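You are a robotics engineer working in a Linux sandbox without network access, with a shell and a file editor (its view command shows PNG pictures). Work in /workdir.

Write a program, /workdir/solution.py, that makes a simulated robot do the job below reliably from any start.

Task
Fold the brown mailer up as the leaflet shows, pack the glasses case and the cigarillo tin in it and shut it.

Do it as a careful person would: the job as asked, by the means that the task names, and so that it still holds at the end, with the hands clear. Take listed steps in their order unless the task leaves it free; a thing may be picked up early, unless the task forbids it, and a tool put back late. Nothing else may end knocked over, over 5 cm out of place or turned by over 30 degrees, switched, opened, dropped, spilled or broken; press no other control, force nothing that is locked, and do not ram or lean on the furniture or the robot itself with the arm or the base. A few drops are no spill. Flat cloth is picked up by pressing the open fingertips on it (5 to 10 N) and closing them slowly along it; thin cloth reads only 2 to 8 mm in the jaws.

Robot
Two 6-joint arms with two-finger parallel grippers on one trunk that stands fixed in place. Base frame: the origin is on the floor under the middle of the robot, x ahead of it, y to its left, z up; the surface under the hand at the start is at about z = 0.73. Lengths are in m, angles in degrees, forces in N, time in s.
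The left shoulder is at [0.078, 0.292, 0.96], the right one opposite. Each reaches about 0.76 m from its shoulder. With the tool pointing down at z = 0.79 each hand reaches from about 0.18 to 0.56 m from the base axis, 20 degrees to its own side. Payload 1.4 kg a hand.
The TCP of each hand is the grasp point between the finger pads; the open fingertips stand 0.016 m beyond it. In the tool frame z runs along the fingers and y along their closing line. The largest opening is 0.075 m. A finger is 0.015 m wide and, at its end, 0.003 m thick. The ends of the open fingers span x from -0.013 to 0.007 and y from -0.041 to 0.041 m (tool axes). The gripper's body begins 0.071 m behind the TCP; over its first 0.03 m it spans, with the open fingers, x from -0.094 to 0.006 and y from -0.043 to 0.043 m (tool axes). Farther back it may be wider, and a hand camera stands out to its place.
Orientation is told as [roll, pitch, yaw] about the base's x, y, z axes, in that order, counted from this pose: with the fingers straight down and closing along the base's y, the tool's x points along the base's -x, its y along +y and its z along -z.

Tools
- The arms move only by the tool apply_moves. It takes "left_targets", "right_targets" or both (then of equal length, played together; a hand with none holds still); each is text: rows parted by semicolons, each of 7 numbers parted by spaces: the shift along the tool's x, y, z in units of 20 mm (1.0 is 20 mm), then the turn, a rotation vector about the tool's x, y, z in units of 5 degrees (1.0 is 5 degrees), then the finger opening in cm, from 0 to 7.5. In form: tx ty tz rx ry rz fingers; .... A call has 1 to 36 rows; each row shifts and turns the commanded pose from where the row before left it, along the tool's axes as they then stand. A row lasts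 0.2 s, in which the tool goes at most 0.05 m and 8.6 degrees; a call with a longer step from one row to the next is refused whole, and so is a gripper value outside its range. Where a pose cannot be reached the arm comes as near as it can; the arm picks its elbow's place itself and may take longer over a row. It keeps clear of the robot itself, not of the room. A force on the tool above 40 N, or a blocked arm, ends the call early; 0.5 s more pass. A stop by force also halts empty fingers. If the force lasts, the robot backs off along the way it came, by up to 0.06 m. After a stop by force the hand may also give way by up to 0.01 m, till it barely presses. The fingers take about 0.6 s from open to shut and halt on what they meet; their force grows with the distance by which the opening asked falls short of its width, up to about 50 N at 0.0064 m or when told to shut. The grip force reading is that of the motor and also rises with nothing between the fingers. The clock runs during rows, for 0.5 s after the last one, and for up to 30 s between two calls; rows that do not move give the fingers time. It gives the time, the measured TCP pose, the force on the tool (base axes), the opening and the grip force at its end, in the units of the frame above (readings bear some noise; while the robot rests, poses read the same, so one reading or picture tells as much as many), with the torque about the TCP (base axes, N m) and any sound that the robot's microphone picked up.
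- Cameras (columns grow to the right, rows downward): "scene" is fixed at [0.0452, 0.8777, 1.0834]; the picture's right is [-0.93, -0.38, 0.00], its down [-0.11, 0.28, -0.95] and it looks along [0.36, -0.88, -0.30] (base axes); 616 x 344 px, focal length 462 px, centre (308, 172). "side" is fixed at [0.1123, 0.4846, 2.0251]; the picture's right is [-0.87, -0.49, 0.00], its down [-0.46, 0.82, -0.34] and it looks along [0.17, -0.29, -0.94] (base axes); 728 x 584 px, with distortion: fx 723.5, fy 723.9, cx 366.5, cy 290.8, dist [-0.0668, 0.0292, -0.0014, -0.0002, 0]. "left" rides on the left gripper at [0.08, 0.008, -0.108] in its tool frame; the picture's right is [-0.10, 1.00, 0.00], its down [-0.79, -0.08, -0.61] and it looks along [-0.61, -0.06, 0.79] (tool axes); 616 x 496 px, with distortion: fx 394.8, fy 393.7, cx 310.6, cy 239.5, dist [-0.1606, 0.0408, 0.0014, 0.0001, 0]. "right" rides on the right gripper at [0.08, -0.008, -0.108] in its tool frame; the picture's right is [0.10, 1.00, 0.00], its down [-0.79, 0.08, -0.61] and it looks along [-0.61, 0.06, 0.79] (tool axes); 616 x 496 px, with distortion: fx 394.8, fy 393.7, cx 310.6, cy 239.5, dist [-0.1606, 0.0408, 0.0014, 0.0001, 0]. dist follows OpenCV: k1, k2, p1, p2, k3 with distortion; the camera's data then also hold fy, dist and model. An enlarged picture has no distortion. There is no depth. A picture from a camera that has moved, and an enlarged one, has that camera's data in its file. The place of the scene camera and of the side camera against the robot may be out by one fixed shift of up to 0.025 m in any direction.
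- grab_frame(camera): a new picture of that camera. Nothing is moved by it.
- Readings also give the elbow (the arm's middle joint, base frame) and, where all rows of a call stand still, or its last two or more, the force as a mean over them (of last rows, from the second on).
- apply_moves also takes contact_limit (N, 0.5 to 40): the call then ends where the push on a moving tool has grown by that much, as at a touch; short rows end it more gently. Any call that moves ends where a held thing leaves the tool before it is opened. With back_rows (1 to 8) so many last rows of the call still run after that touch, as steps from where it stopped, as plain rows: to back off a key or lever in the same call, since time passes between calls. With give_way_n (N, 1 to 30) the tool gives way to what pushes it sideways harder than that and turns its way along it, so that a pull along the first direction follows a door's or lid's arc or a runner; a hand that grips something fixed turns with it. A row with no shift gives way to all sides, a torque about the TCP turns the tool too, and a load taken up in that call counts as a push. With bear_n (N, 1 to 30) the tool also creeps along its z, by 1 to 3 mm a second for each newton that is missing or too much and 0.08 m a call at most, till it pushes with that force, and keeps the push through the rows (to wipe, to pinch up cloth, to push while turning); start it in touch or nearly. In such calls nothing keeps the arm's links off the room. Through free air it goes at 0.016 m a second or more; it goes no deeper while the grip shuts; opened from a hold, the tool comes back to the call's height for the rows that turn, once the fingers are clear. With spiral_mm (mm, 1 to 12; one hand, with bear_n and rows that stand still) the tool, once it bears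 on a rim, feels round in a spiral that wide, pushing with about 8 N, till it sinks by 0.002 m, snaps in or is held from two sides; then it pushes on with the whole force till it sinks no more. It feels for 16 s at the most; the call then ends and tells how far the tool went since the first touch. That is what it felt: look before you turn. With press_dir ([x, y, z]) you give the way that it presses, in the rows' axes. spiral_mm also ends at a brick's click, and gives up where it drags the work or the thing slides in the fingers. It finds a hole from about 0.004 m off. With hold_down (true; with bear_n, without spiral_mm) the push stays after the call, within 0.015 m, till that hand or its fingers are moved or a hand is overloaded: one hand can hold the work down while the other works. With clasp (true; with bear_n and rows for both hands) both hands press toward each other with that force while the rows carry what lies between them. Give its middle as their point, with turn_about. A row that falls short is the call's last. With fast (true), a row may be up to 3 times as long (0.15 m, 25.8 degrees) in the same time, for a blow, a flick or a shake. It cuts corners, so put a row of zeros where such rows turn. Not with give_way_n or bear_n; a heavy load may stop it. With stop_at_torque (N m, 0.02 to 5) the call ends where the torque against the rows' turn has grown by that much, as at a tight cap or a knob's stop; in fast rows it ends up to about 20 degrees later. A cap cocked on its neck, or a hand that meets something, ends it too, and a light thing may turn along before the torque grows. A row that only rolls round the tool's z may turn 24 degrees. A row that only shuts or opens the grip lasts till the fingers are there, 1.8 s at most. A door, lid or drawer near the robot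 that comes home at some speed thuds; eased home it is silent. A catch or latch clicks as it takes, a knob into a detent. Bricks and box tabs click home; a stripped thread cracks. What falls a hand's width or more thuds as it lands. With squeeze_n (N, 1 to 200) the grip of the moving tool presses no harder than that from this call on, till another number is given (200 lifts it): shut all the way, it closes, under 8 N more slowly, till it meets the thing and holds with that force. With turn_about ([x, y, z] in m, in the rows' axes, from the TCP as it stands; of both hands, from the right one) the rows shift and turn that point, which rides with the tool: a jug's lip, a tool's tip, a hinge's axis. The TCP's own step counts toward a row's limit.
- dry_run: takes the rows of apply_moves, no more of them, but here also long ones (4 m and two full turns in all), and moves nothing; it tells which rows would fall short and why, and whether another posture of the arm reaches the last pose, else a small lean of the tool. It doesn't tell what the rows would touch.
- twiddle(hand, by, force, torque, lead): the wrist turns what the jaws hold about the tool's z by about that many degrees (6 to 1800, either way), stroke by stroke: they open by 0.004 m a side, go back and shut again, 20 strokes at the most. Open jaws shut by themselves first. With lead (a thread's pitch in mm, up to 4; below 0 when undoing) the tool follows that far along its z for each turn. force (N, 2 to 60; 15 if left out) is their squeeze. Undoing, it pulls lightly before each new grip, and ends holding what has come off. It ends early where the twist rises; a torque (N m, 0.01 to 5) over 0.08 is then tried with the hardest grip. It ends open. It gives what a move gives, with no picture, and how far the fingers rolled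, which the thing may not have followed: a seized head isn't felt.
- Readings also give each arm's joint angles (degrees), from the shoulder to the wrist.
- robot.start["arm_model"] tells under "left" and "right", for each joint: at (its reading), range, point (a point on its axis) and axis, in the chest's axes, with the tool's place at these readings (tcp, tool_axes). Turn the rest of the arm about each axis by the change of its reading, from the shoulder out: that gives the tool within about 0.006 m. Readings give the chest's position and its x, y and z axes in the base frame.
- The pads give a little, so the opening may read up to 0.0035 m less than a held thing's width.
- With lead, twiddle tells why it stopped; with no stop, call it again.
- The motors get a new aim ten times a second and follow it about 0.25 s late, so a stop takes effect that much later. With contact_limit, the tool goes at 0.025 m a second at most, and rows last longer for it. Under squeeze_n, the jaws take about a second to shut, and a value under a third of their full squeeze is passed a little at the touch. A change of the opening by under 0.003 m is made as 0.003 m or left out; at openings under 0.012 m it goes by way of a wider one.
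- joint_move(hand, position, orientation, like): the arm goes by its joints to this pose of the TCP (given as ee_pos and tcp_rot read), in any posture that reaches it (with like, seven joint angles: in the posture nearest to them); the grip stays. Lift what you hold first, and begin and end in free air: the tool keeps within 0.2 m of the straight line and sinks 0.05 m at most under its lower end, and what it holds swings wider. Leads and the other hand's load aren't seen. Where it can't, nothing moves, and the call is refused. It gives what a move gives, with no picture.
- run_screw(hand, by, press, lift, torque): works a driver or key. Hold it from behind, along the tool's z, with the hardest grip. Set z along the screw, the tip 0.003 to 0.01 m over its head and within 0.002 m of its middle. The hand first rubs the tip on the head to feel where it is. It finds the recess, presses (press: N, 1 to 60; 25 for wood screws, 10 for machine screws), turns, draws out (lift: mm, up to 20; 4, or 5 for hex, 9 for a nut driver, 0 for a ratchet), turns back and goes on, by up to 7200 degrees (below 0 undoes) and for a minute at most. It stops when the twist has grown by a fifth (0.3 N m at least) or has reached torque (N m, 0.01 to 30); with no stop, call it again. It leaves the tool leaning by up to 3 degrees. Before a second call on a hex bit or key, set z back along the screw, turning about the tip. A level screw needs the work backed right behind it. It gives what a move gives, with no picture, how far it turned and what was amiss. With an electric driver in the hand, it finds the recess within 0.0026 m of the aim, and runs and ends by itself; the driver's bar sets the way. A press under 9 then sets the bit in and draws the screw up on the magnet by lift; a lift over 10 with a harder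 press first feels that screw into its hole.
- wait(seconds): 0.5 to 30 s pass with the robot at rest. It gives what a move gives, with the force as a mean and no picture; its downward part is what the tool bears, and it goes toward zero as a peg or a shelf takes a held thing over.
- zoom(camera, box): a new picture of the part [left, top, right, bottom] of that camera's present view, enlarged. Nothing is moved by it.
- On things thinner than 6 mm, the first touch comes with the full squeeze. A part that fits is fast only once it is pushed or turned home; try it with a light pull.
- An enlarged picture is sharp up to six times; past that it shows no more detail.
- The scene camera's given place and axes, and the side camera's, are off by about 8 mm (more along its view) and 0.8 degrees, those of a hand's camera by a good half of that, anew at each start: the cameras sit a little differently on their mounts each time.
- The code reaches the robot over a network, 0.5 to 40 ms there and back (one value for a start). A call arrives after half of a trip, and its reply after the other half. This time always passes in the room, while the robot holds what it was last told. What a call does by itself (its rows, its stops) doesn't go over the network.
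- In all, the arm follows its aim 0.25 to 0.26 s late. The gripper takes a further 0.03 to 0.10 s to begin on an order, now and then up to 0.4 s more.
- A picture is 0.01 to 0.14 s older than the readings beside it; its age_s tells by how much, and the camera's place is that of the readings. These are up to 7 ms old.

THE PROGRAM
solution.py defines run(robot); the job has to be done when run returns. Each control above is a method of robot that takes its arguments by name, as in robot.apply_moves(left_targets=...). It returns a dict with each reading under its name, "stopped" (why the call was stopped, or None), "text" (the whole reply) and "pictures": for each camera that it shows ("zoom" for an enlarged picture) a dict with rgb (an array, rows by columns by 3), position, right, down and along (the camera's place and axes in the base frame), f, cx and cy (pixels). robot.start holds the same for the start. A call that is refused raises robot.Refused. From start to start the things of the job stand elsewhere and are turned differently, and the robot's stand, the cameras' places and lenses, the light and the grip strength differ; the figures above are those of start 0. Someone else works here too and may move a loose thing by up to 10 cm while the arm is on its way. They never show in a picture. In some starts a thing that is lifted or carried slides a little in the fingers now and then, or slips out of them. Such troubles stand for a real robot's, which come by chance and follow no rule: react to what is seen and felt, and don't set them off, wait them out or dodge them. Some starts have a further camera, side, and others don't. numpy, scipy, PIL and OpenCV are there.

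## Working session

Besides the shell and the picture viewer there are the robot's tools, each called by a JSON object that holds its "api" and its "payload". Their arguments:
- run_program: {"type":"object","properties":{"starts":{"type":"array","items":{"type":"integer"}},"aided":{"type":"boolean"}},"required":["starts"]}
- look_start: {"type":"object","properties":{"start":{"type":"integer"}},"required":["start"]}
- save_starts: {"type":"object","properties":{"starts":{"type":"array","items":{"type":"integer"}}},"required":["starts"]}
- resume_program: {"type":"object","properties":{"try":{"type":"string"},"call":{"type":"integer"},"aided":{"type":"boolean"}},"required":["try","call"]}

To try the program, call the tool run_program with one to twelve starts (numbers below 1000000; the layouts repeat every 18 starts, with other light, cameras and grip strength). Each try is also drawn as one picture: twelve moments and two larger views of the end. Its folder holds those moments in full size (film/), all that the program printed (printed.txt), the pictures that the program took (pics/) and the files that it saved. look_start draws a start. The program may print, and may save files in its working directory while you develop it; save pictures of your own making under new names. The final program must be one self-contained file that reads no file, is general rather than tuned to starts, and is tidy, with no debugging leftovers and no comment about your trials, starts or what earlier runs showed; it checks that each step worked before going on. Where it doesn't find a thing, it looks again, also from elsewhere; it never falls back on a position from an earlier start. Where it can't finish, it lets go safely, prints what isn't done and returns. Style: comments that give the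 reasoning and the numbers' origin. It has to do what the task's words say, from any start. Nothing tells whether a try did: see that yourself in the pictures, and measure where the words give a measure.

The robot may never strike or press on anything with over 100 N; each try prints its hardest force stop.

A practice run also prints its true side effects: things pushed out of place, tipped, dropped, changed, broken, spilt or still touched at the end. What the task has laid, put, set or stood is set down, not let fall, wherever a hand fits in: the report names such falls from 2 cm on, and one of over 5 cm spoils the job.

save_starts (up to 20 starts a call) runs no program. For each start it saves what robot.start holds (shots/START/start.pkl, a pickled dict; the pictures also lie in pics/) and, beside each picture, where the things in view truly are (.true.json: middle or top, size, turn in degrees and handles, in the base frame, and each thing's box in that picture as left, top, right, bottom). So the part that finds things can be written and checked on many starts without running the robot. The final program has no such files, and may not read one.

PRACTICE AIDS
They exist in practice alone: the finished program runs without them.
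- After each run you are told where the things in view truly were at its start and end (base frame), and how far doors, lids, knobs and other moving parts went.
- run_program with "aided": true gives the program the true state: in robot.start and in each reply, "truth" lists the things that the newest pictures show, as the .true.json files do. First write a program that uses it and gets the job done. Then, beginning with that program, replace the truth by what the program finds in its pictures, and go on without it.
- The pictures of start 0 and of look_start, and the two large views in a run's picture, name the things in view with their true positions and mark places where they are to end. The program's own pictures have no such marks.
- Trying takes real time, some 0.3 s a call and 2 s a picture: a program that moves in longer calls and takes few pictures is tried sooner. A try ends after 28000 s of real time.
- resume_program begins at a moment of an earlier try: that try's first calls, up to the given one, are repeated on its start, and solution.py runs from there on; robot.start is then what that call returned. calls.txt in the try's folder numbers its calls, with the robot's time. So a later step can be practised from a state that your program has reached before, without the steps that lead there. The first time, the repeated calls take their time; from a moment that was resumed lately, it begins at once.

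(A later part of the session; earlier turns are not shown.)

```bash
cd /workdir/dev && cat base.py body.py
```

```text
"""Folds a roll-end mailer as its leaflet shows, packs the glasses case and the cigarillo tin, and shuts it.

Card springs back, so every crease is first folded well past its angle, one hand folding while the other holds.
The arms are soft and their readings are some degrees off, so one filter (World) estimates the mailer's place,
its 16 creases and the arms' errors from the mailer's edges in the pictures, and each push is commanded as a
pose plus the lead that the joints need to give its force.

Units: m in the base frame; mm in the box frame (origin in the middle of the mailer's floor, on the table;
u toward the lid, v to the left, z up); degrees for creases (0 flat, 90 shut) and for the hands' attitudes.
"""
import re
from collections import namedtuple
from itertools import product

import cv2
import numpy as np
from scipy.optimize import least_squares
from scipy.spatial import ConvexHull
from scipy.spatial.distance import cdist
from scipy.spatial.transform import Rotation

U, V, UP = np.eye(3)
TABLE = 0.73
HANDS = ('left', 'right')
SIDE = {'left': 1, 'right': -1}
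OTHER = {'left': 'right', 'right': 'left'}
R0 = np.diag([-1.0, 1.0, -1.0])  # the tool's axes at roll = pitch = yaw = 0


class Halt(Exception):
    """A step cannot go on as planned."""


def unit(v):
    return np.asarray(v, float) / np.linalg.norm(v)


def rotmat(v):
    return cv2.Rodrigues(np.asarray(v, float))[0]


def rotvec(R):
    return cv2.Rodrigues(np.ascontiguousarray(R))[0].ravel()


def turn(axis, deg):
    return rotmat(unit(axis) * np.radians(deg))


def from_rpy(rpy):
    return Rotation.from_euler('xyz', rpy, degrees=True).as_matrix() @ R0


class Kin:
    """One arm's kinematics, from robot.start['arm_model'] without its third joint, which never moves."""

    def __init__(self, model, chest):
        k = [0, 1, 3, 4, 5, 6]
        self.at = np.radians(np.array(model['at'])[k])
        self.lim = np.radians(np.array(model['range'])[k])
        self.pt = np.array(model['point'])[k] + chest
        self.ax = np.array([unit(model['axis'][i]) for i in k])
        self.p0 = np.array(model['tcp']) + chest
        u, _, vt = np.linalg.svd(np.array(model['tool_axes']).T)
        self.R0 = u @ vt

    def fk(self, q):
        """The tool's place and axes, and a point on and the direction of each joint's axis."""
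        R, t, pts, axs = np.eye(3), np.zeros(3), [], []
        for i in range(6):
            pts.append(R @ self.pt[i] + t)
            axs.append(R @ self.ax[i])
            Ri = rotmat(self.ax[i] * (q[i] - self.at[i]))
            R, t = R @ Ri, t + R @ (self.pt[i] - Ri @ self.pt[i])
        return R @ self.p0 + t, R @ self.R0, np.array(pts), np.array(axs)

    def jac(self, q):
        p, R, pts, axs = self.fk(q)
        return p, R, np.vstack([np.cross(axs, p - pts).T, axs.T])

    def guess(self, p):
        """Elbow up, the arm turned toward p."""
        d = p - self.pt[0]
        return np.array([np.arctan2(d[1], d[0]) * self.ax[0, 2], 0.9, 1.5, 0.7, 1.57, 0])

    def ik(self, p, R, q, rounds=40):
        """Joint angles near q for this pose, and what is left of the error (a radian counts as 0.2 m)."""
        weight = np.array([1, 1, 1, 0.2, 0.2, 0.2])
        for _ in range(rounds):
            pc, Rc, J = self.jac(q)
            e = np.r_[p - pc, rotvec(R @ Rc.T)] * weight
            if np.linalg.norm(e) < 3e-5:
                break
            J = J * weight[:, None]
            dq = np.linalg.solve(J.T @ J + 1e-5 * np.eye(6), J.T @ e)
            q = np.clip(q + dq * min(1, 0.4 / np.abs(dq).max()), *self.lim.T)
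        return q, np.linalg.norm(e)


# ---------------------------------------------------------------- the robot's body and its softness

TIP = np.array([0, 0, 0.016])           # between the fingertips (tool axes)
HEEL = np.array([0.006, 0, -0.071])     # the edge of the gripper's body on the camera's side
APEX = np.array([0.006, 0.039, 0.0135])  # the corner of an open fingertip that the hand's camera sees

# Balls (x, y, z, radius) that fill one finger and the gripper with its camera, and the box of the beam
# that carries the shoulders; sized from the task's figures and from pictures of the robot.
FINGER = np.array([(0, 1.5, 12, 5), (-1, 3, -2, 7), (-14, 3, -2, 7), (-2, 5, -18, 8), (-16, 5, -18, 8), (-30, 4, -18, 7),
                   (-4, 8, -36, 11), (-24, 8, -36, 10), (-46, 5, -36, 9)]
                  + [(x, 12, -58, 14) for x in (-6, -25, -44, -63, -83)]) / 1000
PALM = np.array([(x, y, -77, 14) for x in (-8, -44, -80) for y in (-32, 0, 32)]
                + [(-44, 0, z, 31) for z in (-100, -125, -150, -175)]
                + [(-86, 0, -97, 18), (88, 0, -118, 26)] + [(x, 0, -116, 9) for x in (0, 18, 36, 54)]) / 1000
BEAM = np.array([[-0.2, -0.48, 0.78], [0.147, 0.48, 0.892]])

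STIFF = np.array([80, 80, 80, 10, 10, 10])  # N m per radian that a joint lags, from force readings against lag
# The share of a joint's lag by which its link gives way unread, within the friction band and beyond it.
GIVE, FLEX = np.array([0.3, 0.1, 0.08, 0.17, 0.2, 0.2]), 0.05


def balls(kin, q, grip):
    """The hand (opened by grip cm), the wrist and the arm as balls in the base frame."""
    p, R, pts, axs = kin.fk(q)
    finger = FINGER + [0, grip / 200, 0, 0]
    hand = np.vstack([finger, finger * [1, -1, 1, 1], PALM])
    arch = np.cross(unit(pts[3] - pts[2]), axs[2]) * 0.03
    motor = axs[4] * np.sign(axs[4] @ (pts[4] - pts[3]))
    limb = [(*(pts[4] + motor * 0.012), 0.035), (*(pts[4] + motor * 0.034), 0.036),
            (*((pts[3] + pts[4]) / 2 + motor * 0.035), 0.032), (*pts[3], 0.046), (*pts[2], 0.045)]
    limb += [(*(pts[3] + (pts[2] - pts[3] + arch) * t), 0.033) for t in (0.17, 0.33, 0.5, 0.67, 0.83)]
    limb += [(*(pts[2] + (pts[1] - pts[2]) * t), 0.036) for t in (0.2, 0.4)]
    return np.vstack([np.column_stack([hand[:, :3] @ R.T + p, hand[:, 3]]), limb])


def apart(a, b):
    return (cdist(a[:, :3], b[:, :3]) - a[:, 3:] - b[:, 3]).min()


def off_box(centres, radii, low, high):
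    return (np.linalg.norm(np.maximum(np.maximum(low - centres, centres - high), 0), axis=-1) - radii).min()


def gravity_torque(kin, q):
    """Rough masses will do: this only scales the sag and the shoulder's friction."""
    p, R, pts, axs = kin.fk(q)
    tau = np.zeros(6)
    for kg, at, n in ((1.0, p + R @ [-0.044, 0, -0.13], 6), (0.6, pts[3], 3),
                      (0.6, (pts[2] + pts[3]) / 2, 3), (1.0, (pts[1] + pts[2]) / 2, 2)):
        d = at - pts[:n]
        tau[:n] += 9.8 * kg * (d[:, 0] * axs[:n, 1] - d[:, 1] * axs[:n, 0])
    return tau


def dead_band(kin, q):
    """How far short of its command friction leaves each joint, as the readings show it."""
    return np.radians([0.4, 0.15 + 0.13 * abs(gravity_torque(kin, q)[1]), 0.75, 0.7, 0.65, 0.6])


def bend(kin, q, lag):
    band = 1.3 * dead_band(kin, q)
    return FLEX * lag + (GIVE - FLEX) * np.clip(lag, -band, band)
```

```bash
cd /workdir/dev && cat vis.py est.py
```

```text
# ---------------------------------------------------------------- the mailer

HALF = 0.0015  # half the card's thickness
Panel = namedtuple('Panel', 'parent at axis outline')


def blank():
    """The flat blank's panels, measured on pictures of it (mm): parent, a point on the crease, its axis, the outline."""
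    def whole(half):
        return half + [(u, -v) for u, v in half[::-1]]

    parts = {'base': (None, (0, 0), (0, 0), whole([(-59, 98), (59, 98)])),
             'front': ('base', (-59, 0), (0, 1), whole([(-116, 0.1), (-118.5, 7), (-127, 11), (-127, 95), (-59, 95)])),
             'back': ('base', (59, 0), (0, -1), whole([(127, 95), (59, 95)])),
             'lid': ('back', (127, 0), (0, -1), whole([(241.5, 87.5), (127, 87.5)])),
             'flap': ('lid', (241.5, 0), (0, -1),
                      whole([(302.5, 60), (300.5, 69.5), (296, 76), (289, 80.5), (281, 82), (241.5, 82)]))}
    ear = [(62.3, 95), (62.3, 145.3), (66, 149.3), (108.7, 149.3), (122.7, 124.5), (124.5, 95)]
    wing = [(129.8, 87.5), (131.2, 97), (135, 106), (141, 115), (151.4, 126), (164.8, 136.7), (178, 145.3),
            (213.5, 145.3), (234.6, 87.5)]
    outer = [(59, 98.2), (60.5, 104), (60.5, 166.3), (-60.5, 166.3), (-60.5, 104), (-59, 98.2)]
    for n, s in (('L', 1), ('R', -1)):
        for name, parent, v, pts in (('fear', 'front', 95, [(-u, v) for u, v in ear]), ('bear', 'back', 95, ear),
                                     ('outer', 'base', 98.2, outer),
                                     ('top', 'outer' + n, 166.3, [(56.2, 166.3), (56, 173), (-56, 173), (-56.2, 166.3)]),
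                                     ('inner', 'top' + n, 173, [(56, 173), (53, 238.3), (-53, 238.3), (-56, 173)]),
                                     ('wing', 'lid', 87.5, wing)):
            parts[name + n] = (parent, (0, s * v), (s, 0), [(a, s * b) for a, b in pts])
    panels = {}
    for name, (parent, at, axis, pts) in parts.items():
        pts = np.array(pts) / 1000
        anticlockwise = cv2.contourArea(pts.astype(np.float32), oriented=True) > 0
        panels[name] = Panel(parent, np.r_[at, 0] / 1000, np.r_[axis, 0.0], pts if anticlockwise else pts[::-1])
    return panels


PANELS = blank()  # 'fear' and 'bear' are the front and back ears
NAMES = list(PANELS)
HINGES = NAMES[1:]


def hangs_on(name, hinge):
    return name is not None and (name == hinge or hangs_on(PANELS[name].parent, hinge))


def hull_sides(outline):
    """The panel's convex hull as 12 half planes (a, b, c), inside where a u + b v <= c."""
    hull = cv2.convexHull(outline.astype(np.float32))[:, 0]
    normals = np.array([unit([d[1], -d[0]]) for d in np.roll(hull, -1, 0) - hull])
    return np.resize(np.column_stack([normals, np.sum(normals * hull, 1)]), (12, 3))


def edge_points():
    """Points every 4 mm round all panels and the four slots: place, direction, panel, and whether the card is cut there."""
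    slots = [np.array(list(product(sorted([su * 0.0185, su * 0.0435]), sorted([sv * 0.089, sv * 0.094]))))[[0, 1, 3, 2]]
             for su, sv in product((1, -1), (1, -1))]
    rows = []
    for i, loop in list(enumerate(p.outline for p in PANELS.values())) + [(0, s) for s in slots]:
        for a, b in zip(loop, np.roll(loop, -1, 0)):
            n, t = int(np.linalg.norm(b - a) / 0.004), unit(b - a)
            for p in a + np.outer(np.arange(n) + 0.5, b - a) / max(n, 1):
                beyond = np.r_[p + 0.0008 * np.array([t[1], -t[0]]), -1]
                rows.append((*p, 0, *t, 0, i, np.all(np.delete((SIDES @ beyond).max(1), i) > 0)))
    rows = np.array(rows)
    return rows[:, :3], rows[:, 3:6], rows[:, 6].astype(int), rows[:, 7] > 0


CARRIES = np.array([[hangs_on(n, h) for n in NAMES] for h in HINGES])
BOUNDS = [np.array([[*f(p.outline, 0), z] for p in PANELS.values()]) for f, z in ((np.min, -HALF), (np.max, HALF))]
SIDES = np.array([hull_sides(p.outline) for p in PANELS.values()])
EDGE_AT, EDGE_ALONG, EDGE_PANEL, EDGE_CUT = edge_points()


def fold(angles):
    """Rotation and shift that take each panel from the flat blank to its place in the box frame (m)."""
    Rs, ts = {None: np.eye(3)}, {None: UP * HALF}
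    for name, p in PANELS.items():
        H = rotmat(p.axis * np.radians(angles.get(name, 0)))
        Rs[name], ts[name] = Rs[p.parent] @ H, ts[p.parent] + Rs[p.parent] @ (p.at - H @ p.at)
    return np.array([Rs[n] for n in NAMES]), np.array([ts[n] for n in NAMES])


def crossings(Rs, ts, eye, points):
    """For each point and panel, how far (m) beyond the point the ray from the eye meets that panel; inf if it does not."""
    a = np.einsum('kji,kj->ki', Rs, eye - ts)[:, None]
    d = (points - eye) @ Rs
    t = -a[..., 2] / (d[..., 2] + 1e-12)
    hit = a[..., :2] + t[..., None] * d[..., :2]
    inside = (t > 0) & (hit @ SIDES[:, :, :2].transpose(0, 2, 1) <= SIDES[:, None, :, 2]).all(2)
    return np.where(inside, (t - 1) * np.linalg.norm(points - eye, axis=1), np.inf).T


# ---------------------------------------------------------------- pictures

def sample(image, px, border=cv2.BORDER_REPLICATE):
    px = px.astype(np.float32)
    return cv2.remap(image, px[..., 0], px[..., 1], cv2.INTER_LINEAR, borderMode=border)


class View:
    """A picture with its lens. R and p are the camera's axes and place: in the tool frame for a hand's camera."""

    def __init__(self, name, pic):
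        self.name = name
        u, _, vt = np.linalg.svd(np.array([pic['right'], pic['down'], pic['along']], float).T)
        self.R, self.p = u @ vt, np.array(pic['position'], float)
        self.f = np.array([pic['f'], pic.get('fy', pic['f'])], float)
        self.c = np.array([pic['cx'], pic['cy']]) - 0.5
        self.dist = np.array(pic.get('dist', np.zeros(5)), float)
        self.size = np.array(pic['rgb'].shape[1::-1])
        self.rgb = cv2.GaussianBlur(pic['rgb'].astype(np.float32), (0, 0), 0.7)
        red, _, blue = cv2.split(self.rgb)
        # The brown card is about 0.25 warmer than the grey table, in light and in shade; the 25 damps dark grain.
        self.warm = (red - blue) / (red + blue + 25)
        self.light = np.log(self.rgb.mean(2) + 12)
        self.hidden = np.zeros(self.warm.shape, np.uint8)
        self.q = self.bend = None

    def pix(self, C):
        """Pixels of points in the camera's frame."""
        x, y = np.moveaxis(C[..., :2] / np.maximum(C[..., 2:], 1e-3), -1, 0)
        r2 = np.minimum(x * x + y * y, 1.6)
        k1, k2, p1, p2, k3 = self.dist
        g = 1 + r2 * (k1 + r2 * (k2 + r2 * k3))
        d = [x * g + 2 * p1 * x * y + p2 * (r2 + 2 * x * x), y * g + p1 * (r2 + 2 * y * y) + 2 * p2 * x * y]
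        return np.clip(np.stack(d, -1) * self.f + self.c, -5000, 5000)

    def rays(self, px):
        """Directions, in the camera's frame, of these pixels."""
        K = np.array([[self.f[0], 0, self.c[0]], [0, self.f[1], self.c[1]], [0, 0, 1]])
        px = np.asarray(px, float).reshape(-1, 1, 2)
        xy = cv2.undistortPointsIter(px, K, self.dist, None, None, (3, 20, 1e-6))[:, 0]
        return np.column_stack([xy, np.ones(len(xy))])

    def sees(self, px):
        inside = (px > 5).all(-1) & (px < self.size - 6).all(-1)
        col, row = np.moveaxis(np.clip(px, 0, self.size - 1).astype(int), -1, 0)
        return inside & (self.hidden[row, col] == 0)

    def hide_shape(self, C):
        """Leaves out the convex shape with these corners, and a rim of 7 pixels."""
        hull = cv2.convexHull(self.pix(C).astype(np.int32))
        cv2.fillConvexPoly(self.hidden, hull, 1)
        cv2.polylines(self.hidden, [hull], True, 1, 14)

    def hide_balls(self, C, radii):
        for c, r in zip(C, radii):
            if c[2] > r and np.abs(c[:2]).max() < 1.2 * c[2] + r:
                size = self.f[0] * (r + 0.006) * np.linalg.norm(c) / c[2] ** 2
                cv2.circle(self.hidden, self.pix(c).astype(int).tolist(), int(size), 1, -1)

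    def card(self):
        """+1 where the colour is the card's, -1 where it is not, 0 where the robot is in the way."""
        smooth = cv2.blur(self.warm, (5, 5))
        seen = smooth[(self.hidden == 0) & (self.light > np.median(self.light) - 0.5)]
        table = np.percentile(seen, 20) if len(seen) else 0  # takes the camera's colour cast out
        return np.clip((smooth - table - 0.11) / 0.04, -1, 1) * (self.hidden == 0)

    def fingertip(self, guess):
        """The pixel of the dark fingertip near the guess, if it stands out against what lies behind it."""
        x, y = np.round(guess).astype(int)
        win = cv2.resize(self.rgb[y - 40:y + 50, x - 45:x + 45].mean(2), None, fx=4, fy=4, interpolation=cv2.INTER_CUBIC)
        dark, light = np.percentile(win[240:], 10), np.percentile(win[:160], 25)
        n, labels, stats, _ = cv2.connectedComponentsWithStats((win < (dark + light) / 2).astype(np.uint8))
        fingers = [i for i in range(1, n) if stats[i, 1] + stats[i, 3] == len(win) and stats[i, 4] > 3000]
        if light < dark * 1.5 + 8 or len(fingers) != 1 or stats[fingers[0], 1] < 8:
            return None
        rows, cols = np.nonzero(labels == fingers[0])
        end = rows < rows.min() + 24
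        if not 300 < end.sum() < 1400:
            return None
        return (np.array([cols[end].mean(), rows[end].mean()]) + 0.5) / 4 - 0.5 + [x - 45, y - 40]

    def mount_error(self, opening):
        """How far the hand's camera sits from its stated place, judged by where it sees its open fingertips."""
        mid, half = APEX * [1, 0, 1] - self.p, V * (APEX[1] - (0.075 - opening) / 2)
        px = [self.fingertip(self.pix((mid + s * half) @ self.R)) for s in (-1, 1)]
        if px[0] is None or px[1] is None:
            return None
        r = self.rays(px) @ self.R.T
        tips = r * np.linalg.lstsq(np.stack([-r[0], r[1]], 1), 2 * half, rcond=None)[0][:, None]
        return mid - tips.mean(0) if np.linalg.norm(tips[1] - tips[0] - 2 * half) < 0.002 else None


# ---------------------------------------------------------------- the filter

OUTLINE, CUT, FAINT = range(3)  # an edge against the room; a cut edge's dark flutes against card; plain card against card
Edges = namedtuple('Edges', 'px normal kind weight panel at grad')
GRID = 0.004  # m per cell of the maps of the table, which span x from -0.2 to 1.1 and y from -0.7 to 0.9
CELLS = np.stack(np.meshgrid(np.arange(-0.2, 1.1, GRID), np.arange(-0.7, 0.9, GRID), TABLE, indexing='ij'), -1)[:, :, 0]


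def cell(points):
    """(column, row) in those maps."""
    return ((np.asarray(points)[..., :2] - CELLS[0, 0, :2]) / GRID)[..., ::-1]


def contrast(view, e, reach):
    """How much each place across each edge, up to reach pixels either way, looks like that edge: 1 is plain to see."""
    s = np.arange(-reach - 2, reach + 3)
    across = e.px[:, None] + s[:, None] * e.normal[:, None]
    along = 1.5 * e.normal[:, None, ::-1] * [1, -1]

    def step(image):
        k = sum(sample(image, across + t * along) for t in (-1, 0, 1)) / 3
        return (k[:, :-4] + 1.5 * k[:, 1:-3] - 1.5 * k[:, 3:-1] - k[:, 4:]) / 2.5

    warm, light, kind = step(view.warm) / 0.11, step(view.light) / 0.25, e.kind[:, None]
    return np.where(kind == OUTLINE, warm, np.where(kind == CUT, light, np.abs(light))) * view.sees(across[:, 2:-2])


class World:
    """Kalman filter over the arms' and cameras' errors, the mailer's place and its creases."""

    def __init__(self, kin):
        self.kin, self.at, self.x, spread = kin, {}, np.zeros(0), []
        deg = np.radians
        # Each arm: six joint offsets (the task's 2 to 6 degrees sit in the light wrist) and the sag of joints 2 to 5 per N m;
        # the shift of its base; what is left of its error at the present posture ('play'); its camera's shift and turn.
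        blocks = [(h, deg([0] * 7 + [0.1, 0.85, 1]), deg([0.5, 0.5, 0.5, 3, 2.5, 2.5, 0.1, 0.15, 0.4, 0.4])) for h in HANDS]
        blocks += [(h + ' base', [0] * 3, [0.002] * 3) for h in HANDS]
        blocks += [(h + ' play', [0] * 6, deg([0.12, 0.15, 0.15, 0.25, 0.25, 0.3])) for h in HANDS]
        blocks += [(h + ' cam', [0] * 6, [0.004, 0.003, 0.005, *deg([0.5] * 3)]) for h in HANDS]
        blocks += [('scene', [0] * 6, [0.015] * 6), ('box', [0.4, 0.1, 0], [0.1] * 3), ('fold', [0] * 16, [1e-3] * 16)]
        for name, mean, sd in blocks:
            self.at[name] = np.arange(len(sd)) + len(self.x)
            self.x, spread = np.r_[self.x, mean], np.r_[spread, sd]
        # Pointing down in front of its shoulder, a hand is only millimetres off: there the shift cancels the offsets.
        L = np.eye(len(self.x))
        for h in HANDS:
            p = np.array([0.35, 0.3 * SIDE[h], 0.9])
            L[np.ix_(self.at[h + ' base'], self.at[h][:6])] = -kin[h].jac(kin[h].ik(p, R0, kin[h].guess(p))[0])[2][:3]
        self.spread, self.P = spread, L * spread ** 2 @ L.T
        self.doubted = []
        self.rng = np.random.default_rng(0)

    def basis(self, h, q):
        """Joint offsets per state variable; the sag counts from the torques of a middling posture."""
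        tau = gravity_torque(self.kin[h], q) - [0, 8, 4.5, 0, 0, 0]
        B = np.zeros((6, len(self.x)))
        B[:, self.at[h]], B[:, self.at[h + ' play']] = np.hstack([np.eye(6), np.diag(tau)[:, 1:5]]), np.eye(6)
        return B

    def offset(self, h, q):
        return self.basis(h, q) @ self.x

    def shift(self, h):
        return self.x[self.at[h + ' base']]

    @property
    def pose(self):
        return self.x[self.at['box']]

    def frame(self, x=None):
        bx, by, heading = (self.x if x is None else x)[self.at['box']]
        return rotmat(UP * heading), np.array([bx, by, TABLE])

    def angles(self, x=None):
        return dict(zip(HINGES, np.degrees((self.x if x is None else x)[self.at['fold']])))

    def panels(self, x=None, **folds):
        Rb, c = self.frame(x)
        Rs, ts = fold({**self.angles(x), **folds})
        return Rb @ Rs, ts @ Rb.T + c

    def off_card(self, b, only=NAMES, **folds):
        """The least distance from the balls b to these panels."""
        Rs, ts = self.panels(**folds)
        k = [NAMES.index(n) for n in only]
        return off_box(np.einsum('kji,nkj->nki', Rs[k], b[:, None, :3] - ts[k]), b[:, 3:], BOUNDS[0][k], BOUNDS[1][k])

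    def reset(self, i, mean, sd):
        self.x[i], self.P[i, :], self.P[:, i] = mean, 0, 0
        self.P[i, i] = np.square(sd)

    def observe(self, i, value, sd):
        gain = self.P[:, i] @ np.linalg.inv(self.P[np.ix_(i, i)] + sd ** 2 * np.eye(len(i)))
        self.x, self.P = self.x + gain @ (value - self.x[i]), self.P - gain @ self.P[i]

    def hinge(self, name):
        return self.at['fold'][HINGES.index(name)]

    def expect(self, sd, **folds):
        """These creases should now stand so, give or take sd; the next update searches their whole range."""
        for name, deg in folds.items():
            self.reset(self.hinge(name), np.radians(deg), np.radians(sd))
            self.doubted.append(name)

    def doubt(self, name):
        return np.degrees(np.sqrt(self.P[self.hinge(name), self.hinge(name)]))
< truncated lines 293-297 >
...       self.P[box, box] += (mm / 1000 / np.array([1, 1, 0.17])) ** 2
        off_table = (np.abs(self.x[folds]) > 0.05) @ CARRIES[:, 1:]
        self.P[folds, folds] += off_table * np.radians(0.3 * min(mm, 4)) ** 2

    def camera(self, view, x):
        """The camera's axes and place, and its twist (shift, turn) per state variable."""
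        name, A = view.name, np.zeros((6, len(x)))
        if name not in HANDS:
            d, A[:, self.at[name]] = x[self.at[name]], np.eye(6)
            return rotmat(d[3:]) @ view.R, view.p + d[:3], A
        B = self.basis(name, view.q)
        p, R, pts, axs = self.kin[name].fk(view.q + view.bend + B @ x)
        # The camera's turn is taken about the fingertips, so that their place in its picture tells its shift alone.
        cam, tips = x[self.at[name + ' cam']], APEX * [1, 0, 1]
        D = rotmat(cam[3:])
        stalk = R @ D @ (view.p + cam[:3] - tips)
        eye = p + R @ tips + stalk
        A = np.vstack([np.cross(axs, eye - pts).T, axs.T]) @ B
        A[:, self.at[name + ' cam']] = np.block([[R, np.cross(R.T, stalk).T], [0 * R, R]])
        A[:3, self.at[name + ' base']] = np.eye(3)
        return R @ D @ view.R, eye + x[self.at[name + ' base']], A

    def edges(self, view, x, still=False):
        """The mailer's edges that this view should show; with still, only those that no doubted crease moves."""
        Rc, eye, _ = self.camera(view, x)
        Rs, ts = self.panels(x)
        i = EDGE_PANEL
        along = np.einsum('nij,nj->ni', Rs[i], EDGE_ALONG)
        out = np.cross(along, Rs[i, :, 2])
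        face = Rs[:, :, 2] * np.sign(np.sum(Rs[:, :, 2] * (eye - ts), 1))[:, None]
        at = np.einsum('nij,nj->ni', Rs[i], EDGE_AT) + ts[i] + HALF * face[i] + 0.001 * out * ~EDGE_CUT[:, None]
        C = (at - eye) @ Rc
        px = view.pix(C)
        keep = (C[:, 2] > 0.03) & (np.abs(C[:, :2]).max(1) < C[:, 2]) & view.sees(px)
        if still:
            keep &= ~CARRIES[[HINGES.index(n) for n in self.doubted]].any(0)[i]
        i, along, out, at, C, px, cut = [a[keep] for a in (i, along, out, at, C, px, EDGE_CUT)]
        grad = np.stack([(view.pix(C + 1e-5 * Rc[k]) - px) / 1e-5 for k in range(3)], -1)
        t = np.einsum('nij,nj->ni', grad, along)
        normal = t[:, ::-1] * [1, -1] / (np.linalg.norm(t, axis=1)[:, None] + 1e-9)
        normal *= np.where(np.einsum('ni,nij,nj->n', normal, grad, out) < 0, -1, 1)[:, None]
        beside = at + normal @ Rc[:, :2].T * np.maximum(0.003, 3 * C[:, 2:] / view.f[0])
        others = np.arange(len(NAMES)) != i[:, None]
        covered = ((crossings(Rs, ts, eye, at) < -0.003) & others).any(1)
        backed = (np.isfinite(crossings(Rs, ts, eye, beside)) & others).any(1)
        flutes = np.einsum('ni,nij,nj->n', normal, grad, face[i]) * -2 * HALF  # width of the cut face in pixels
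        kind = np.where(backed, np.where(flutes > 1.5, CUT, FAINT), OUTLINE)
        # Points less than 5 pixels apart tell the same thing twice.
        weight = np.minimum(np.linalg.norm(t, axis=1) * 0.004 / 5, 1) * np.where(kind == FAINT, 0.4, 1)
        keep = ~covered & (cut | ~backed)
        return Edges(*[a[keep] for a in (px, normal, kind, weight, i, at, grad)])

    def jacobian(self, view, x, e, g):
        """Change per state variable of the edges' pixels along some direction, g being that change per metre."""
        _, eye, A = self.camera(view, x)
        Rs, ts = self.panels(x)
        J = -np.hstack([g, np.cross(e.at - eye, g)]) @ A
        J[:, self.at['box']] = np.column_stack([g[:, :2], np.cross(e.at - self.frame(x)[1], g)[:, 2]])
        moment = np.cross(e.at, g)
        for k, name in enumerate(HINGES):
            axis, pivot = Rs[k + 1] @ PANELS[name].axis, Rs[k + 1] @ PANELS[name].at + ts[k + 1]
            J[:, self.at['fold'][k]] = CARRIES[k, e.panel] * (moment @ axis - g @ np.cross(axis, pivot))
        return J

    def rough(self, view, x, P):
        """Of thousands of states drawn round x, narrowing down on the best, the one whose outline fits the view best."""
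        e = self.edges(view, x, still=True)
        k = np.nonzero(e.kind == OUTLINE)[0]
        if len(k) < 15:
            return x
        e = Edges(*[a[k[::1 + len(k) // 200]] for a in e])
        J = np.stack([self.jacobian(view, x, e, e.grad[:, c]) for c in (0, 1)], -1).transpose(1, 0, 2)
        L = np.linalg.cholesky(P + 1e-14 * np.eye(len(x)))
        J = np.tensordot(L.T, J, 1)
        width, best = np.sqrt(np.mean(np.sum(J ** 2, 0))), np.zeros((1, len(x)))
        for scale in (1.4, 0.7, 0.35, 0.18, 0.09):
            blur = np.clip(0.25 * scale * width, 1.5, 12)
            slope = np.dstack(np.gradient(cv2.GaussianBlur(view.warm, (0, 0), blur))[::-1]) * (view.hidden == 0)[..., None]
            z = np.vstack([best, np.repeat(best, 1500 // len(best), 0)])
            z[len(best):] += scale * self.rng.normal(size=z[len(best):].shape)
            step = -np.sum(sample(slope, e.px + np.tensordot(z, J, 1), cv2.BORDER_CONSTANT) * e.normal, 2) * blur * 2.5
            best = z[np.argsort(-np.minimum(step / 0.2, 1) @ e.weight)[:30]]
        seen = J.reshape(len(x), -1)
        return x + L @ np.linalg.solve(seen @ seen.T + 50 * np.eye(len(x)), seen @ (best[0] @ seen))

    def fit(self, views, x, prior, P, reaches, still=False):
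        """Gauss-Newton from x: each edge point is drawn to the likeliest edge within reach pixels, strays counting less."""
        Pi = np.linalg.inv(P)
        H = Pi
        for reach in reaches:
            rows = [np.zeros((0, len(x) + 2))]
            for view in views:
                e = self.edges(view, x, still)
                if len(e.px):
                    c, s, n = contrast(view, e, reach), np.arange(-reach, reach + 1), np.arange(len(e.px))
                    j = np.clip((c * np.exp(-0.5 * (s / reach) ** 2)).argmax(1), 1, 2 * reach - 1)
                    left, peak, right = c[n, j - 1], c[n, j], c[n, j + 1]
                    d = s[j] + np.clip(0.5 * (left - right) / np.minimum(left - 2 * peak + right, -1e-6), -1, 1)
                    J = self.jacobian(view, x, e, np.einsum('ni,nij->nj', e.normal, e.grad))
                    # The model is good to 0.5 mm, the picture to 0.7 pixels; neighbours share their errors (the 8).
                    sd = np.maximum(np.hypot(0.7, 0.0005 * np.linalg.norm(e.grad[:, 0], axis=1)), reach / 4)
                    rows.append(np.column_stack([J / sd[:, None], d / sd, e.weight / 8])[peak > 0.36])
            rows = np.vstack(rows)
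            J, d, dx = rows[:, :-2], rows[:, -2], np.zeros(len(x))
            for _ in range(4):
                w = rows[:, -1] / (1 + (d - J @ dx) ** 2 / 2) ** 2
                H = J.T @ (J * w[:, None]) + Pi
                dx = np.linalg.solve(H, J.T @ (w * d) - Pi @ (x - prior))
            x = x + dx
        P = np.linalg.inv(H)
        return x, (P + P.T) / 2

    def score(self, view, x, reach=2):
        """What the view says for state x: each edge point counts for it if it is there, and against it if not."""
        e = self.edges(view, x)
        if not len(e.px):
            return 0.0
        return e.weight @ (np.clip(contrast(view, e, reach).max(1), 0, 1) - np.where(e.kind == FAINT, 0.3, 0.45))

    def match(self, views):
        """The share of the mailer's outline that is found where these views should show it."""
        due, found = 10, 0
        for view in views:
            e = self.edges(view, self.x)
            if len(e.px):
                w = e.weight * (e.kind == OUTLINE)
                due, found = due + w.sum(), found + w @ (contrast(view, e, 3).max(1) > 0.36)
        return found / due

    def scan(self, views, x, name):
        """x with this crease at the angle that fits best; an angle far from the expected one needs good evidence."""
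        i = self.hinge(name)
        trials = np.tile(x, (70, 1))
        trials[:, i] = np.radians(np.linspace(-42, 130, 70))
        odd = np.minimum(0.5 * (trials[:, i] - self.x[i]) ** 2 / self.P[i, i], 4)
        return trials[np.argmax([sum(self.score(v, t, 3) for v in views) for t in trials] - odd)]

    def update(self, views):
        for view in views:
            if view.name in HANDS:
                play = self.at[view.name + ' play']
                self.reset(play, 0, np.hypot(self.spread[play], 0.5 * view.bend))
        x, P = self.x, self.P
        for view in views:  # first the panels that have not moved, view by view
            fits = [self.fit([view], start, x, P, (10, 6, 4), still=True) for start in (x, self.rough(view, x, P))]
            x, P = max(fits, key=lambda f: self.score(view, f[0]) - 0.5 * (f[0] - x) @ np.linalg.solve(P, f[0] - x))
        for name in self.doubted * min(len(self.doubted), 2):
            x = self.scan(views, x, name)
        for i in map(self.hinge, self.doubted):  # a crease that was found far off is not drawn back
            self.x[i] = np.clip(self.x[i], x[i] - np.sqrt(self.P[i, i]), x[i] + np.sqrt(self.P[i, i]))
        self.x, self.P = self.fit(views, x, self.x, self.P, (6, 4, 3))
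        self.doubted = []

    def from_above(self, view, image):
        """The image laid on the table's map, 0 where the view shows nothing."""
        Rc, eye, _ = self.camera(view, self.x)
        C = (CELLS - eye) @ Rc
        px = view.pix(C)
        return sample(image.astype(np.float32), px) * view.sees(px) * (np.abs(C[..., :2]).max(2) < C[..., 2])

    def shadow(self, eye, x):
        """The cells of the map that the mailer covers, as seen from the eye."""
        image = np.zeros(CELLS.shape[:2], np.float32)
        for R, t, p in zip(*self.panels(x), PANELS.values()):
            d = p.outline @ R[:, :2].T + t - eye
            corners = cell(eye + d * (TABLE - eye[2]) / np.minimum(d[:, 2:], -0.02))
            cv2.fillPoly(image, [np.round(corners).astype(np.int32)], 1)
        return image

    def locate(self, views):
        """Searches the whole table for the mailer as it is folded: card within its outline and none for 3 cm round it."""
        maps = [(self.from_above(v, v.card()), self.camera(v, self.x)[1]) for v in views]
        x, best, half = self.x.copy(), (-np.inf, None), int(0.36 / GRID)
        middle = np.round(cell(self.pose)).astype(int).tolist()
        for heading in np.radians(np.arange(-180, 180, 5)):
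            x[self.at['box'][2]], total = heading, 0
            for seen, eye in maps:
                card = cv2.getRectSubPix(self.shadow(eye, x), (2 * half + 1,) * 2, middle)
                fits = cv2.filter2D(seen, -1, 2 * card - cv2.dilate(card, np.ones((15, 15))), borderType=cv2.BORDER_CONSTANT)
                total = total + cv2.GaussianBlur(fits, (0, 0), 0.012 / GRID)  # the views disagree by some centimetres
            best = max(best, (total.max(), (*CELLS.reshape(-1, 3)[total.argmax(), :2], heading)))
        self.reset(self.at['box'], best[1], (0.02, 0.02, 0.07))
        for view in sorted(views, key=lambda v: -self.edges(v, self.x).weight.sum()):
            self.update([view])

    def free_table(self, views):
        """For each cell, the distance to the nearest one that is unseen, or on a sharp edge in half the views of it.

        The table is plain and shadows are soft or move with the arms, so that is its rim, or something on it."""
        seen = edgy = 0
        for view in views:
            slope = np.hypot(*np.gradient(cv2.GaussianBlur(view.light, (0, 0), 1.2)))
            card = cv2.dilate(self.shadow(self.camera(view, self.x)[1], self.x), np.ones((5, 5)))
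            seen = seen + self.from_above(view, view.hidden == 0)
            edgy = edgy + cv2.dilate(self.from_above(view, slope > 0.025) * (1 - card), np.ones((2, 2)))
        taken = (edgy >= 0.45 * seen) & (self.shadow(self.frame()[1] + UP, self.x) == 0)
        _, labels, stats, _ = cv2.connectedComponentsWithStats(taken.astype(np.uint8))
        taken &= stats[labels, cv2.CC_STAT_AREA] > 100  # smaller specks are bits of shadow
        return cv2.distanceTransform((~taken).astype(np.uint8), cv2.DIST_L2, 5) * GRID


# ---------------------------------------------------------------- the goods

# Length, width and height (m), and a mix of red, green and blue that is high for that thing and not for card or table.
GOODS = {'glasses case': (np.array([0.135, 0.052, 0.021]), (-0.85, 0, 0.85)),
         'cigarillo tin': (np.array([0.105, 0.048, 0.018]), (0.75, -1.5, 0.75))}
BOARD = 0.008  # thickness of the board on which they lie at first


def coloured(view, name):
    rgb = cv2.blur(view.rgb, (3, 3))
    chroma = rgb @ GOODS[name][1] / (2 * rgb.mean(2) + 25)
    table = np.clip(np.percentile(chroma[view.hidden == 0], 70), -0.1, 0.05)  # the colour cast; the things read 0.2 to 0.3 more
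    return ((chroma > table + 0.12) & (view.hidden == 0)).astype(np.uint8)


def find_goods(world, views, name, floor):
    """x, y and yaw of the thing, lying at height floor, from the view that shows most of it; None if none shows half of it."""
    size, found = GOODS[name][0], []
    for view in views:
        Rc, eye, _ = world.camera(view, world.x)
        for blob in cv2.findContours(coloured(view, name), cv2.RETR_EXTERNAL, cv2.CHAIN_APPROX_NONE)[0]:
            if len(blob) < 60:
                continue
            hull = cv2.convexHull(blob)[:, 0]  # bridges print and glare
            px = np.vstack([np.linspace(a, b, 1 + np.abs(b - a).max() // 3, False) for a, b in zip(hull, np.roll(hull, -1, 0))])
            rays = view.rays(px)
            down = rays @ Rc.T
            top = (eye + down * (floor + 0.7 * size[2] - eye[2]) / np.minimum(down[:, 2:], -0.01))[:, :2].astype(np.float32)
            middle, sides, angle = cv2.minAreaRect(top)
            if (0.5 < cv2.contourArea(top) / size[:2].prod() < 2.2 and max(sides) < 1.5 * size[0] and min(sides) < 2 * size[1]
                    and 0.1 < middle[0] < 0.8 and abs(middle[1]) < 0.7):
                own = np.all([view.sees(px + d) for d in product((-6, 6), repeat=2)], 0)  # not the rim of the picture or of a finger
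                guess = np.array([*middle, np.radians(angle + 90 * (sides[0] < sides[1]))])
                found.append((own.sum() * own.mean() ** 2, guess, rays[own], Rc, eye, view.f[0]))
    if not found:
        return None
    _, guess, rays, Rc, eye, f = max(found, key=lambda k: k[0])
    # The corners are rounded and the foot lies in the dark, so the colour fills a block that is some 3 mm smaller all round.
    block = np.array(list(product((-0.5, 0.5), (-0.5, 0.5), (0.3, 1)))) * (size - [0.006, 0.004, 0.001])

    def misfit(pose):
        """How many pixels each point of the outline lies outside the silhouette of a block that lies so."""
        C = (block @ rotmat(UP * pose[2]).T + [*pose[:2], floor] - eye) @ Rc
        return np.r_[(rays @ ConvexHull(C[:, :2] / C[:, 2:]).equations.T).max(1) * f, (pose - guess) / [0.01, 0.01, 0.2]]

    return least_squares(misfit, guess, loss='soft_l1', f_scale=2, x_scale=[0.01, 0.01, 0.2]).x
```

```bash
cd /workdir/dev && cat arm.py
```

```text
# ---------------------------------------------------------------- moving and looking

FREE = np.zeros(6)
Way = namedtuple('Way', 'p R grip force', defaults=[FREE])  # true pose, opening (cm), and the force and torque to give there
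Sweep = namedtuple('Sweep', 'spare true ordered')  # room to spare (m); the arm's balls where it is and where it is told to be


class Lost(Halt):
    """The mailer is not where it was."""


def gap(a, b):
    """Room between the arms. The robot refuses commands that come too close, so the commanded poses count too."""
    if a.true is None or b.true is None:
        return 1.0
    return min(apart(a.true, b.true) - 0.008, apart(a.ordered, b.ordered) - 0.012)


def slack(w, up=0.0):
    return w._replace(p=w.p + UP * up, force=FREE)


def between(a, b, t):
    return Way(a.p + (b.p - a.p) * t, a.R @ rotmat(rotvec(a.R.T @ b.R) * t), b.grip, a.force + (b.force - a.force) * t)


def row_count(a, b, step, deg):
    angle = np.degrees(np.linalg.norm(rotvec(a.R.T @ b.R)))
    return int(np.ceil(max(np.linalg.norm(b.p - a.p) / step, angle / deg, np.linalg.norm(b.force - a.force) / 3, 0.5)))


def fill(first, ways, step, deg):
    """Way points at most step metres, deg degrees and 3 N apart."""
    out = []
    for a, b in zip([first] + ways, ways):
        n = row_count(a, b, step, deg)
        out += [between(a, b, (i + 1) / n) for i in range(n)]
    return out


class Arm:
    """Keeps apart where the hand should truly be (aim), what the robot was told (cmd), and what it reads."""

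    def __init__(self, name, start, world):
        self.name, self.world, self.kin = name, world, world.kin[name]
        self.sync(start)

    def sync(self, reply):
        """At the start and after a stop, the command is the pose that is read."""
        h = self.name
        grip = float(np.clip(reply[h + '_opening'] * 100, 0, 7.5))
        self.cmd, self.play = Way(np.array(reply[h + '_ee_pos']), from_rpy(reply[h + '_tcp_rot']), grip), np.zeros(6)
        self.read(reply)
        self.q_aim = self.q_true()
        self.aim = Way(*self.true(), grip)

    def read(self, reply):
        h = self.name
        self.p_read, self.R_read = np.array(reply[h + '_ee_pos']), from_rpy(reply[h + '_tcp_rot'])
        q = np.radians(np.delete(reply[h + '_joint angles'], 2))
        self.q = self.kin.ik(self.p_read, self.R_read, q, 3)[0]  # the pose has more digits than the angles
        self.lag = self.q - self.kin.ik(self.cmd.p, self.cmd.R, self.q, 8)[0]
        self.opening = reply[h + '_opening']

    def q_true(self):
        return self.q + bend(self.kin, self.q, self.lag) + self.world.offset(self.name, self.q)

    def fk(self, q):
        p, R = self.kin.fk(q)[:2]
        return p + self.world.shift(self.name), R

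    def ik(self, way, q=None):
        return self.kin.ik(way.p - self.world.shift(self.name), way.R, self.kin.guess(way.p) if q is None else q)

    def true(self):
        return self.fk(self.q_true())

    def balls(self, q, grip):
        return balls(self.kin, q, grip) + [*self.world.shift(self.name), 0]

    def body(self):
        return Sweep(1, *[self.balls(q, self.aim.grip) for q in (self.q_aim, self.order(self.q_aim, self.aim.force))])

    def order(self, q, force, play=0):
        """The joint angles to command so that the arm truly stands at q and gives this force."""
        lead = play + self.kin.jac(q)[2].T @ force / STIFF
        return q - self.world.offset(self.name, q - self.world.offset(self.name, q)) + lead + bend(self.kin, q, lead)

    def target(self):
        q = self.order(self.q_aim, self.aim.force, self.play)
        return Way(*self.kin.fk(np.clip(q, self.kin.lim[:, 0] + 0.01, self.kin.lim[:, 1] - 0.01))[:2], self.aim.grip)

    def command(self, way):
        """Takes this way point as the aim and gives the pose to command. Each joint is led by its friction band."""
        q, err = self.ik(way, self.q_aim)
        if err > 0.004:
            raise Halt('the %s arm cannot reach %s' % (self.name, np.round(way.p, 3)))
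        band = dead_band(self.kin, q)
        self.play = np.clip(self.play + 4 * (q - self.q_aim), -band, band)
        self.aim, self.q_aim = way, q
        return self.target()

    def row(self, way):
        a, self.cmd = self.cmd, way
        return ' '.join('%.5f' % x for x in [*(a.R.T @ (way.p - a.p) / 0.02), *(np.degrees(rotvec(a.R.T @ way.R)) / 5), way.grip])


class Rig:
    """Both arms and the cameras: moves, room checks, detours and pictures."""

    def __init__(self, robot):
        self.robot, self.heard = robot, ''
        start = robot.start
        self.world = World({h: Kin(start['arm_model'][h], np.array(start['chest position'])) for h in HANDS})
        self.arm = {h: Arm(h, start, self.world) for h in HANDS}
        self.scene = View('scene', start['pictures']['scene'])

    def to_base(self, at):
        Rb, c = self.world.frame()
        return c + Rb @ at / 1000

    def to_box(self, p):
        Rb, c = self.world.frame()
        return (p - c) @ Rb * 1000

    def nudged(self, w, by):
        """The way point shifted by so many mm along the box's axes, with no force."""
        return w._replace(p=w.p + self.world.frame()[0] @ by / 1000, force=FREE)

    def way(self, at, R, grip, force=(0, 0, 0), pad=0, tip=None):
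        """The way point that puts the fingertips' lowest corner at a place of the box frame, pushing there with this force.

        pad = 1 or -1 names one finger's pad instead of the middle; tip names any other point of the tool."""
        Rb = self.world.frame()[0]
        if tip is None:
            tip = TIP + [np.clip(-0.04 * R[2, 0], -0.005, 0.004), pad * grip / 200, 0]
        return Way(self.to_base(at) - Rb @ R @ tip, Rb @ R, grip, np.r_[Rb @ force, Rb @ np.cross(R @ tip, force)])

    def send(self, cmds, carrying=False, **options):
        todo = [{h: c[min(i, len(c) - 1)] for h, c in cmds.items()} for i in range(max(map(len, cmds.values())))]
        while todo:
            rows, at = [], {h: self.arm[h].cmd for h in HANDS}
            for then in todo:
                n = max(row_count(at[h], then[h], 0.049, 8.5) for h in then)
                rows += [{h: between(at[h], then[h], (k + 1) / n) for h in then} for k in range(n)]
                at = then
            idle = {h: self.arm[h].cmd for h in HANDS if h not in rows[0]}
            targets = {h + '_targets': ';'.join(self.arm[h].row(r[h]) for r in rows[:36]) for h in rows[0]}
            reply = self.robot.apply_moves(**targets, **options)
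            self.heard += reply['text']
            for arm in self.arm.values():
                arm.read(reply)
            todo = rows[36:]
            why = reply['stopped'] or ''.join(line for line in reply['text'].split('\n') if 'out of reach' in line)
            if 'left the tool' in why and not carrying:
                # Card that slides between the jaws passes for a lost load; the stop has reset both commands.
                for arm in self.arm.values():
                    arm.cmd = Way(arm.p_read, arm.R_read, arm.cmd.grip)
                todo = [{**idle, **r} for r in rows[int(re.search(r'row (\d+)', why).group(1)) - 1:]]
            elif why:
                for arm in self.arm.values():
                    arm.sync(reply)
                raise Halt(why)

    def move(self, ways, step=0.025, deg=7, rest=0, **options):
        """Takes each hand along its way points, step metres or deg degrees a row, and stays for rest rows."""
        cmds = {}
        for h, path in ways.items():
            arm = self.arm[h]
            out = [arm.command(w) for w in fill(arm.aim, path, step, deg)]
            cmds[h] = out + out[-1:] * rest
        self.send(cmds, **options)

    def settle(self, h, tolerance=0.0015, **options):
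        """Nudges the joints that friction has left short of their aim, and leaves the others' commands as they are."""
        arm = self.arm[h]
        for _ in range(4):
            p, R = arm.true()
            if np.linalg.norm(p - arm.aim.p) < tolerance and np.linalg.norm(rotvec(R.T @ arm.aim.R)) < 0.03:
                return
            short, band = arm.q_aim - arm.q_true(), dead_band(arm.kin, arm.q_aim)
            matters = (np.linalg.norm(arm.kin.jac(arm.q_aim)[2][:3] * short, axis=0) > tolerance * 0.4) | (np.abs(short) > 0.015)
            push = np.sign(short) * np.maximum(-arm.lag * np.sign(short), 0.8 * band)
            arm.play = np.where(matters, np.clip(push, -2 * band, 2 * band), -arm.lag - short / (1 + GIVE))
            self.send({h: [arm.target()]}, **options)

    def sweep(self, h, ways, off=(), load=None):
        """Where the arm would be along these way points, and its least room to its joints' ends, the beam and the table.

        off names panels that the arm must keep off; load gives the balls, in the tool frame, of what it carries."""
        arm = self.arm[h]
        kin, q, spare, bodies = arm.kin, None, 1.0, []
        for w in ways:
            q, err = arm.ik(w, q)
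            if err > 0.001:
                return Sweep(-1 - err, None, None)
            both = q, arm.order(q, w.force)
            bodies.append([arm.balls(x, w.grip) for x in both])
            for x, b in zip(both, bodies[-1]):
                # Near its stretched end the elbow is too stiff to push gently. A degree of room counts as 2 mm.
                ends = np.degrees([x - kin.lim[:, 0], kin.lim[:, 1] - x]) - [[0, 0, 20, 2, 2, 1], [0, 0, 6, 2, 2, 1]]
                spare = min(spare, ends.min() * 0.002, off_box(b[:, :3], b[:, 3], *BEAM) - 0.008)
            b = bodies[-1][0]
            spare = min(spare, (b[2 * len(FINGER):, 2] - b[2 * len(FINGER):, 3]).min() - TABLE + 0.005)
            if off:  # the balls bulge by some 8 mm, which a hand at work may use up
                spare = min(spare, self.world.off_card(b, off) + 0.008 * (off is not NAMES))
            if load is not None:
                spare = min(spare, self.world.off_card(np.column_stack([w.p + load[:, :3] @ w.R.T, load[:, 3]])))
        return Sweep(spare, *[np.vstack(b) for b in zip(*bodies)])

    def room(self, h, ways, **checks):
        s = self.sweep(h, ways, **checks)
        return min(s.spare, gap(s, self.arm[OTHER[h]].body()))

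    def best(self, h, options, plan, least=-0.006, **checks):
        """The first option whose plan leaves 15 mm to spare, else the roomiest."""
        found = []
        for option in options:
            found.append(self.room(h, plan(option), **checks))
            if found[-1] > 0.015:
                break
        if max(found) < least:
            raise Halt('the %s arm has no room to work' % h)
        return options[np.argmax(found)]

    def swing(self, h, a, b):
        """Way points between a and b. A wide turn goes joint by joint: the shorter way round may cross the wrist's stop."""
        arm = self.arm[h]
        if np.linalg.norm(rotvec(a.R.T @ b.R)) < 1.5:
            return []
        qa, qb = arm.ik(a)[0], arm.ik(b)[0]
        return [Way(*arm.fk(qa + (qb - qa) * t), b.grip) for t in (0.25, 0.5, 0.75)]

    def travel(self, h, to, load=None):
        """Through free air, by the shortest detour that keeps off the card and the other arm."""
        start = slack(self.arm[h].aim)
        back, aside, grip = -self.world.frame()[0][:, 0], V * SIDE[h], min(start.grip, to.grip)

        def spare(a, b):
            return self.room(h, [a] + fill(a, self.swing(h, a, b) + [b], 0.02, 12), off=NAMES, load=load)

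        def exits(w):
            """Places near w (cm up, back, aside, rearward), the room missing on the way there, and the room to keep from there on."""
            shifts = [(0, 0, 0, 0), (5, 0, 0, 0), (10, 0, 0, 0), (0, 0, 0, 6), (0, 0, 0, 12), (5, 5, 0, 0), (10, 6, 0, 0),
                      (0, 0, 10, 0), (4, 0, 10, 0), (10, 0, 10, 0), (16, 0, 6, 0), (8, 0, 20, 0)]
            ends = [Way(w.p + np.array(k) / 100 @ [UP, back, aside, -w.R[:, 2]], w.R, grip if any(k) else w.grip) for k in shifts]
            need = min(0.012, spare(w, w) - 0.001)
            return [(e, spare(w, e) - need, min(0.012, spare(e, e) - 0.001)) for e in ends]

        def length(pair):
            return np.linalg.norm(np.diff([start.p, pair[0][0].p, pair[1][0].p, to.p], axis=0), axis=1).sum()

        best, route = -0.012, None
        for (a, lack_a, need_a), (b, lack_b, need_b) in sorted(product(exits(start), exits(to)), key=length):
            if min(lack_a, lack_b) > best:
                score = min(lack_a, lack_b, spare(a, b) - max(0.003, min(need_a, need_b)))
                if score > best:
                    best, route = score, [a] + self.swing(h, a, b) + [b, to]
                if score >= 0:
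                    break
        if route is None:
            raise Halt('there is no free way for the %s arm' % h)
        self.move({h: route}, step=0.04, deg=8, carrying=load is not None)

    def view(self, name):
        return self.masked(View(name, self.robot.grab_frame(camera=name)['pictures'][name]))

    def close_up(self):
        """The scene camera's view, enlarged on the mailer."""
        Rs, ts = self.world.panels()
        corners = np.vstack([p.outline @ R[:, :2].T + t for R, t, p in zip(Rs, ts, PANELS.values())])
        px, size = self.scene.pix((corners - self.scene.p) @ self.scene.R), self.scene.size
        half = size * min(0.5, ((np.ptp(px, axis=0) / 2 + 30) / size).max())
        middle = np.clip((px.min(0) + px.max(0)) / 2, half, size - half)
        box = np.r_[middle - half, middle + half].astype(int).tolist()
        return self.masked(View('scene', self.robot.zoom(camera='scene', box=box)['pictures']['zoom']))

    def masked(self, view):
        """Ties a hand's view to its arm, and leaves out what the robot itself hides."""
        if view.name in HANDS:
            arm = self.arm[view.name]
            view.R, view.p = arm.R_read.T @ view.R, arm.R_read.T @ (view.p - arm.p_read)
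            view.q, view.bend = arm.q, bend(arm.kin, arm.q, arm.lag)
            g = arm.opening / 2
            finger = np.array([(0.006, g, 0.016), (0.006, g + 0.003, 0.016), (0.006, g + 0.024, -0.06), (0.006, g, -0.06),
                               (-0.094, g, -0.06), (-0.094, g + 0.024, -0.06)])
            palm = np.array(list(product((0.006, -0.094), (-0.065, 0.065), (-0.069, -0.09))))
            for shape in (finger, finger * [1, -1, 1], palm):
                view.hide_shape((shape - view.p - self.world.x[self.world.at[view.name + ' cam'][:3]]) @ view.R)
        Rc, eye, _ = self.world.camera(view, self.world.x)
        for h, arm in self.arm.items():
            if h != view.name:
                b = arm.balls(arm.q_true(), arm.opening * 100)
                view.hide_balls((b[:, :3] - eye) @ Rc, b[:, 3])
        return view
```

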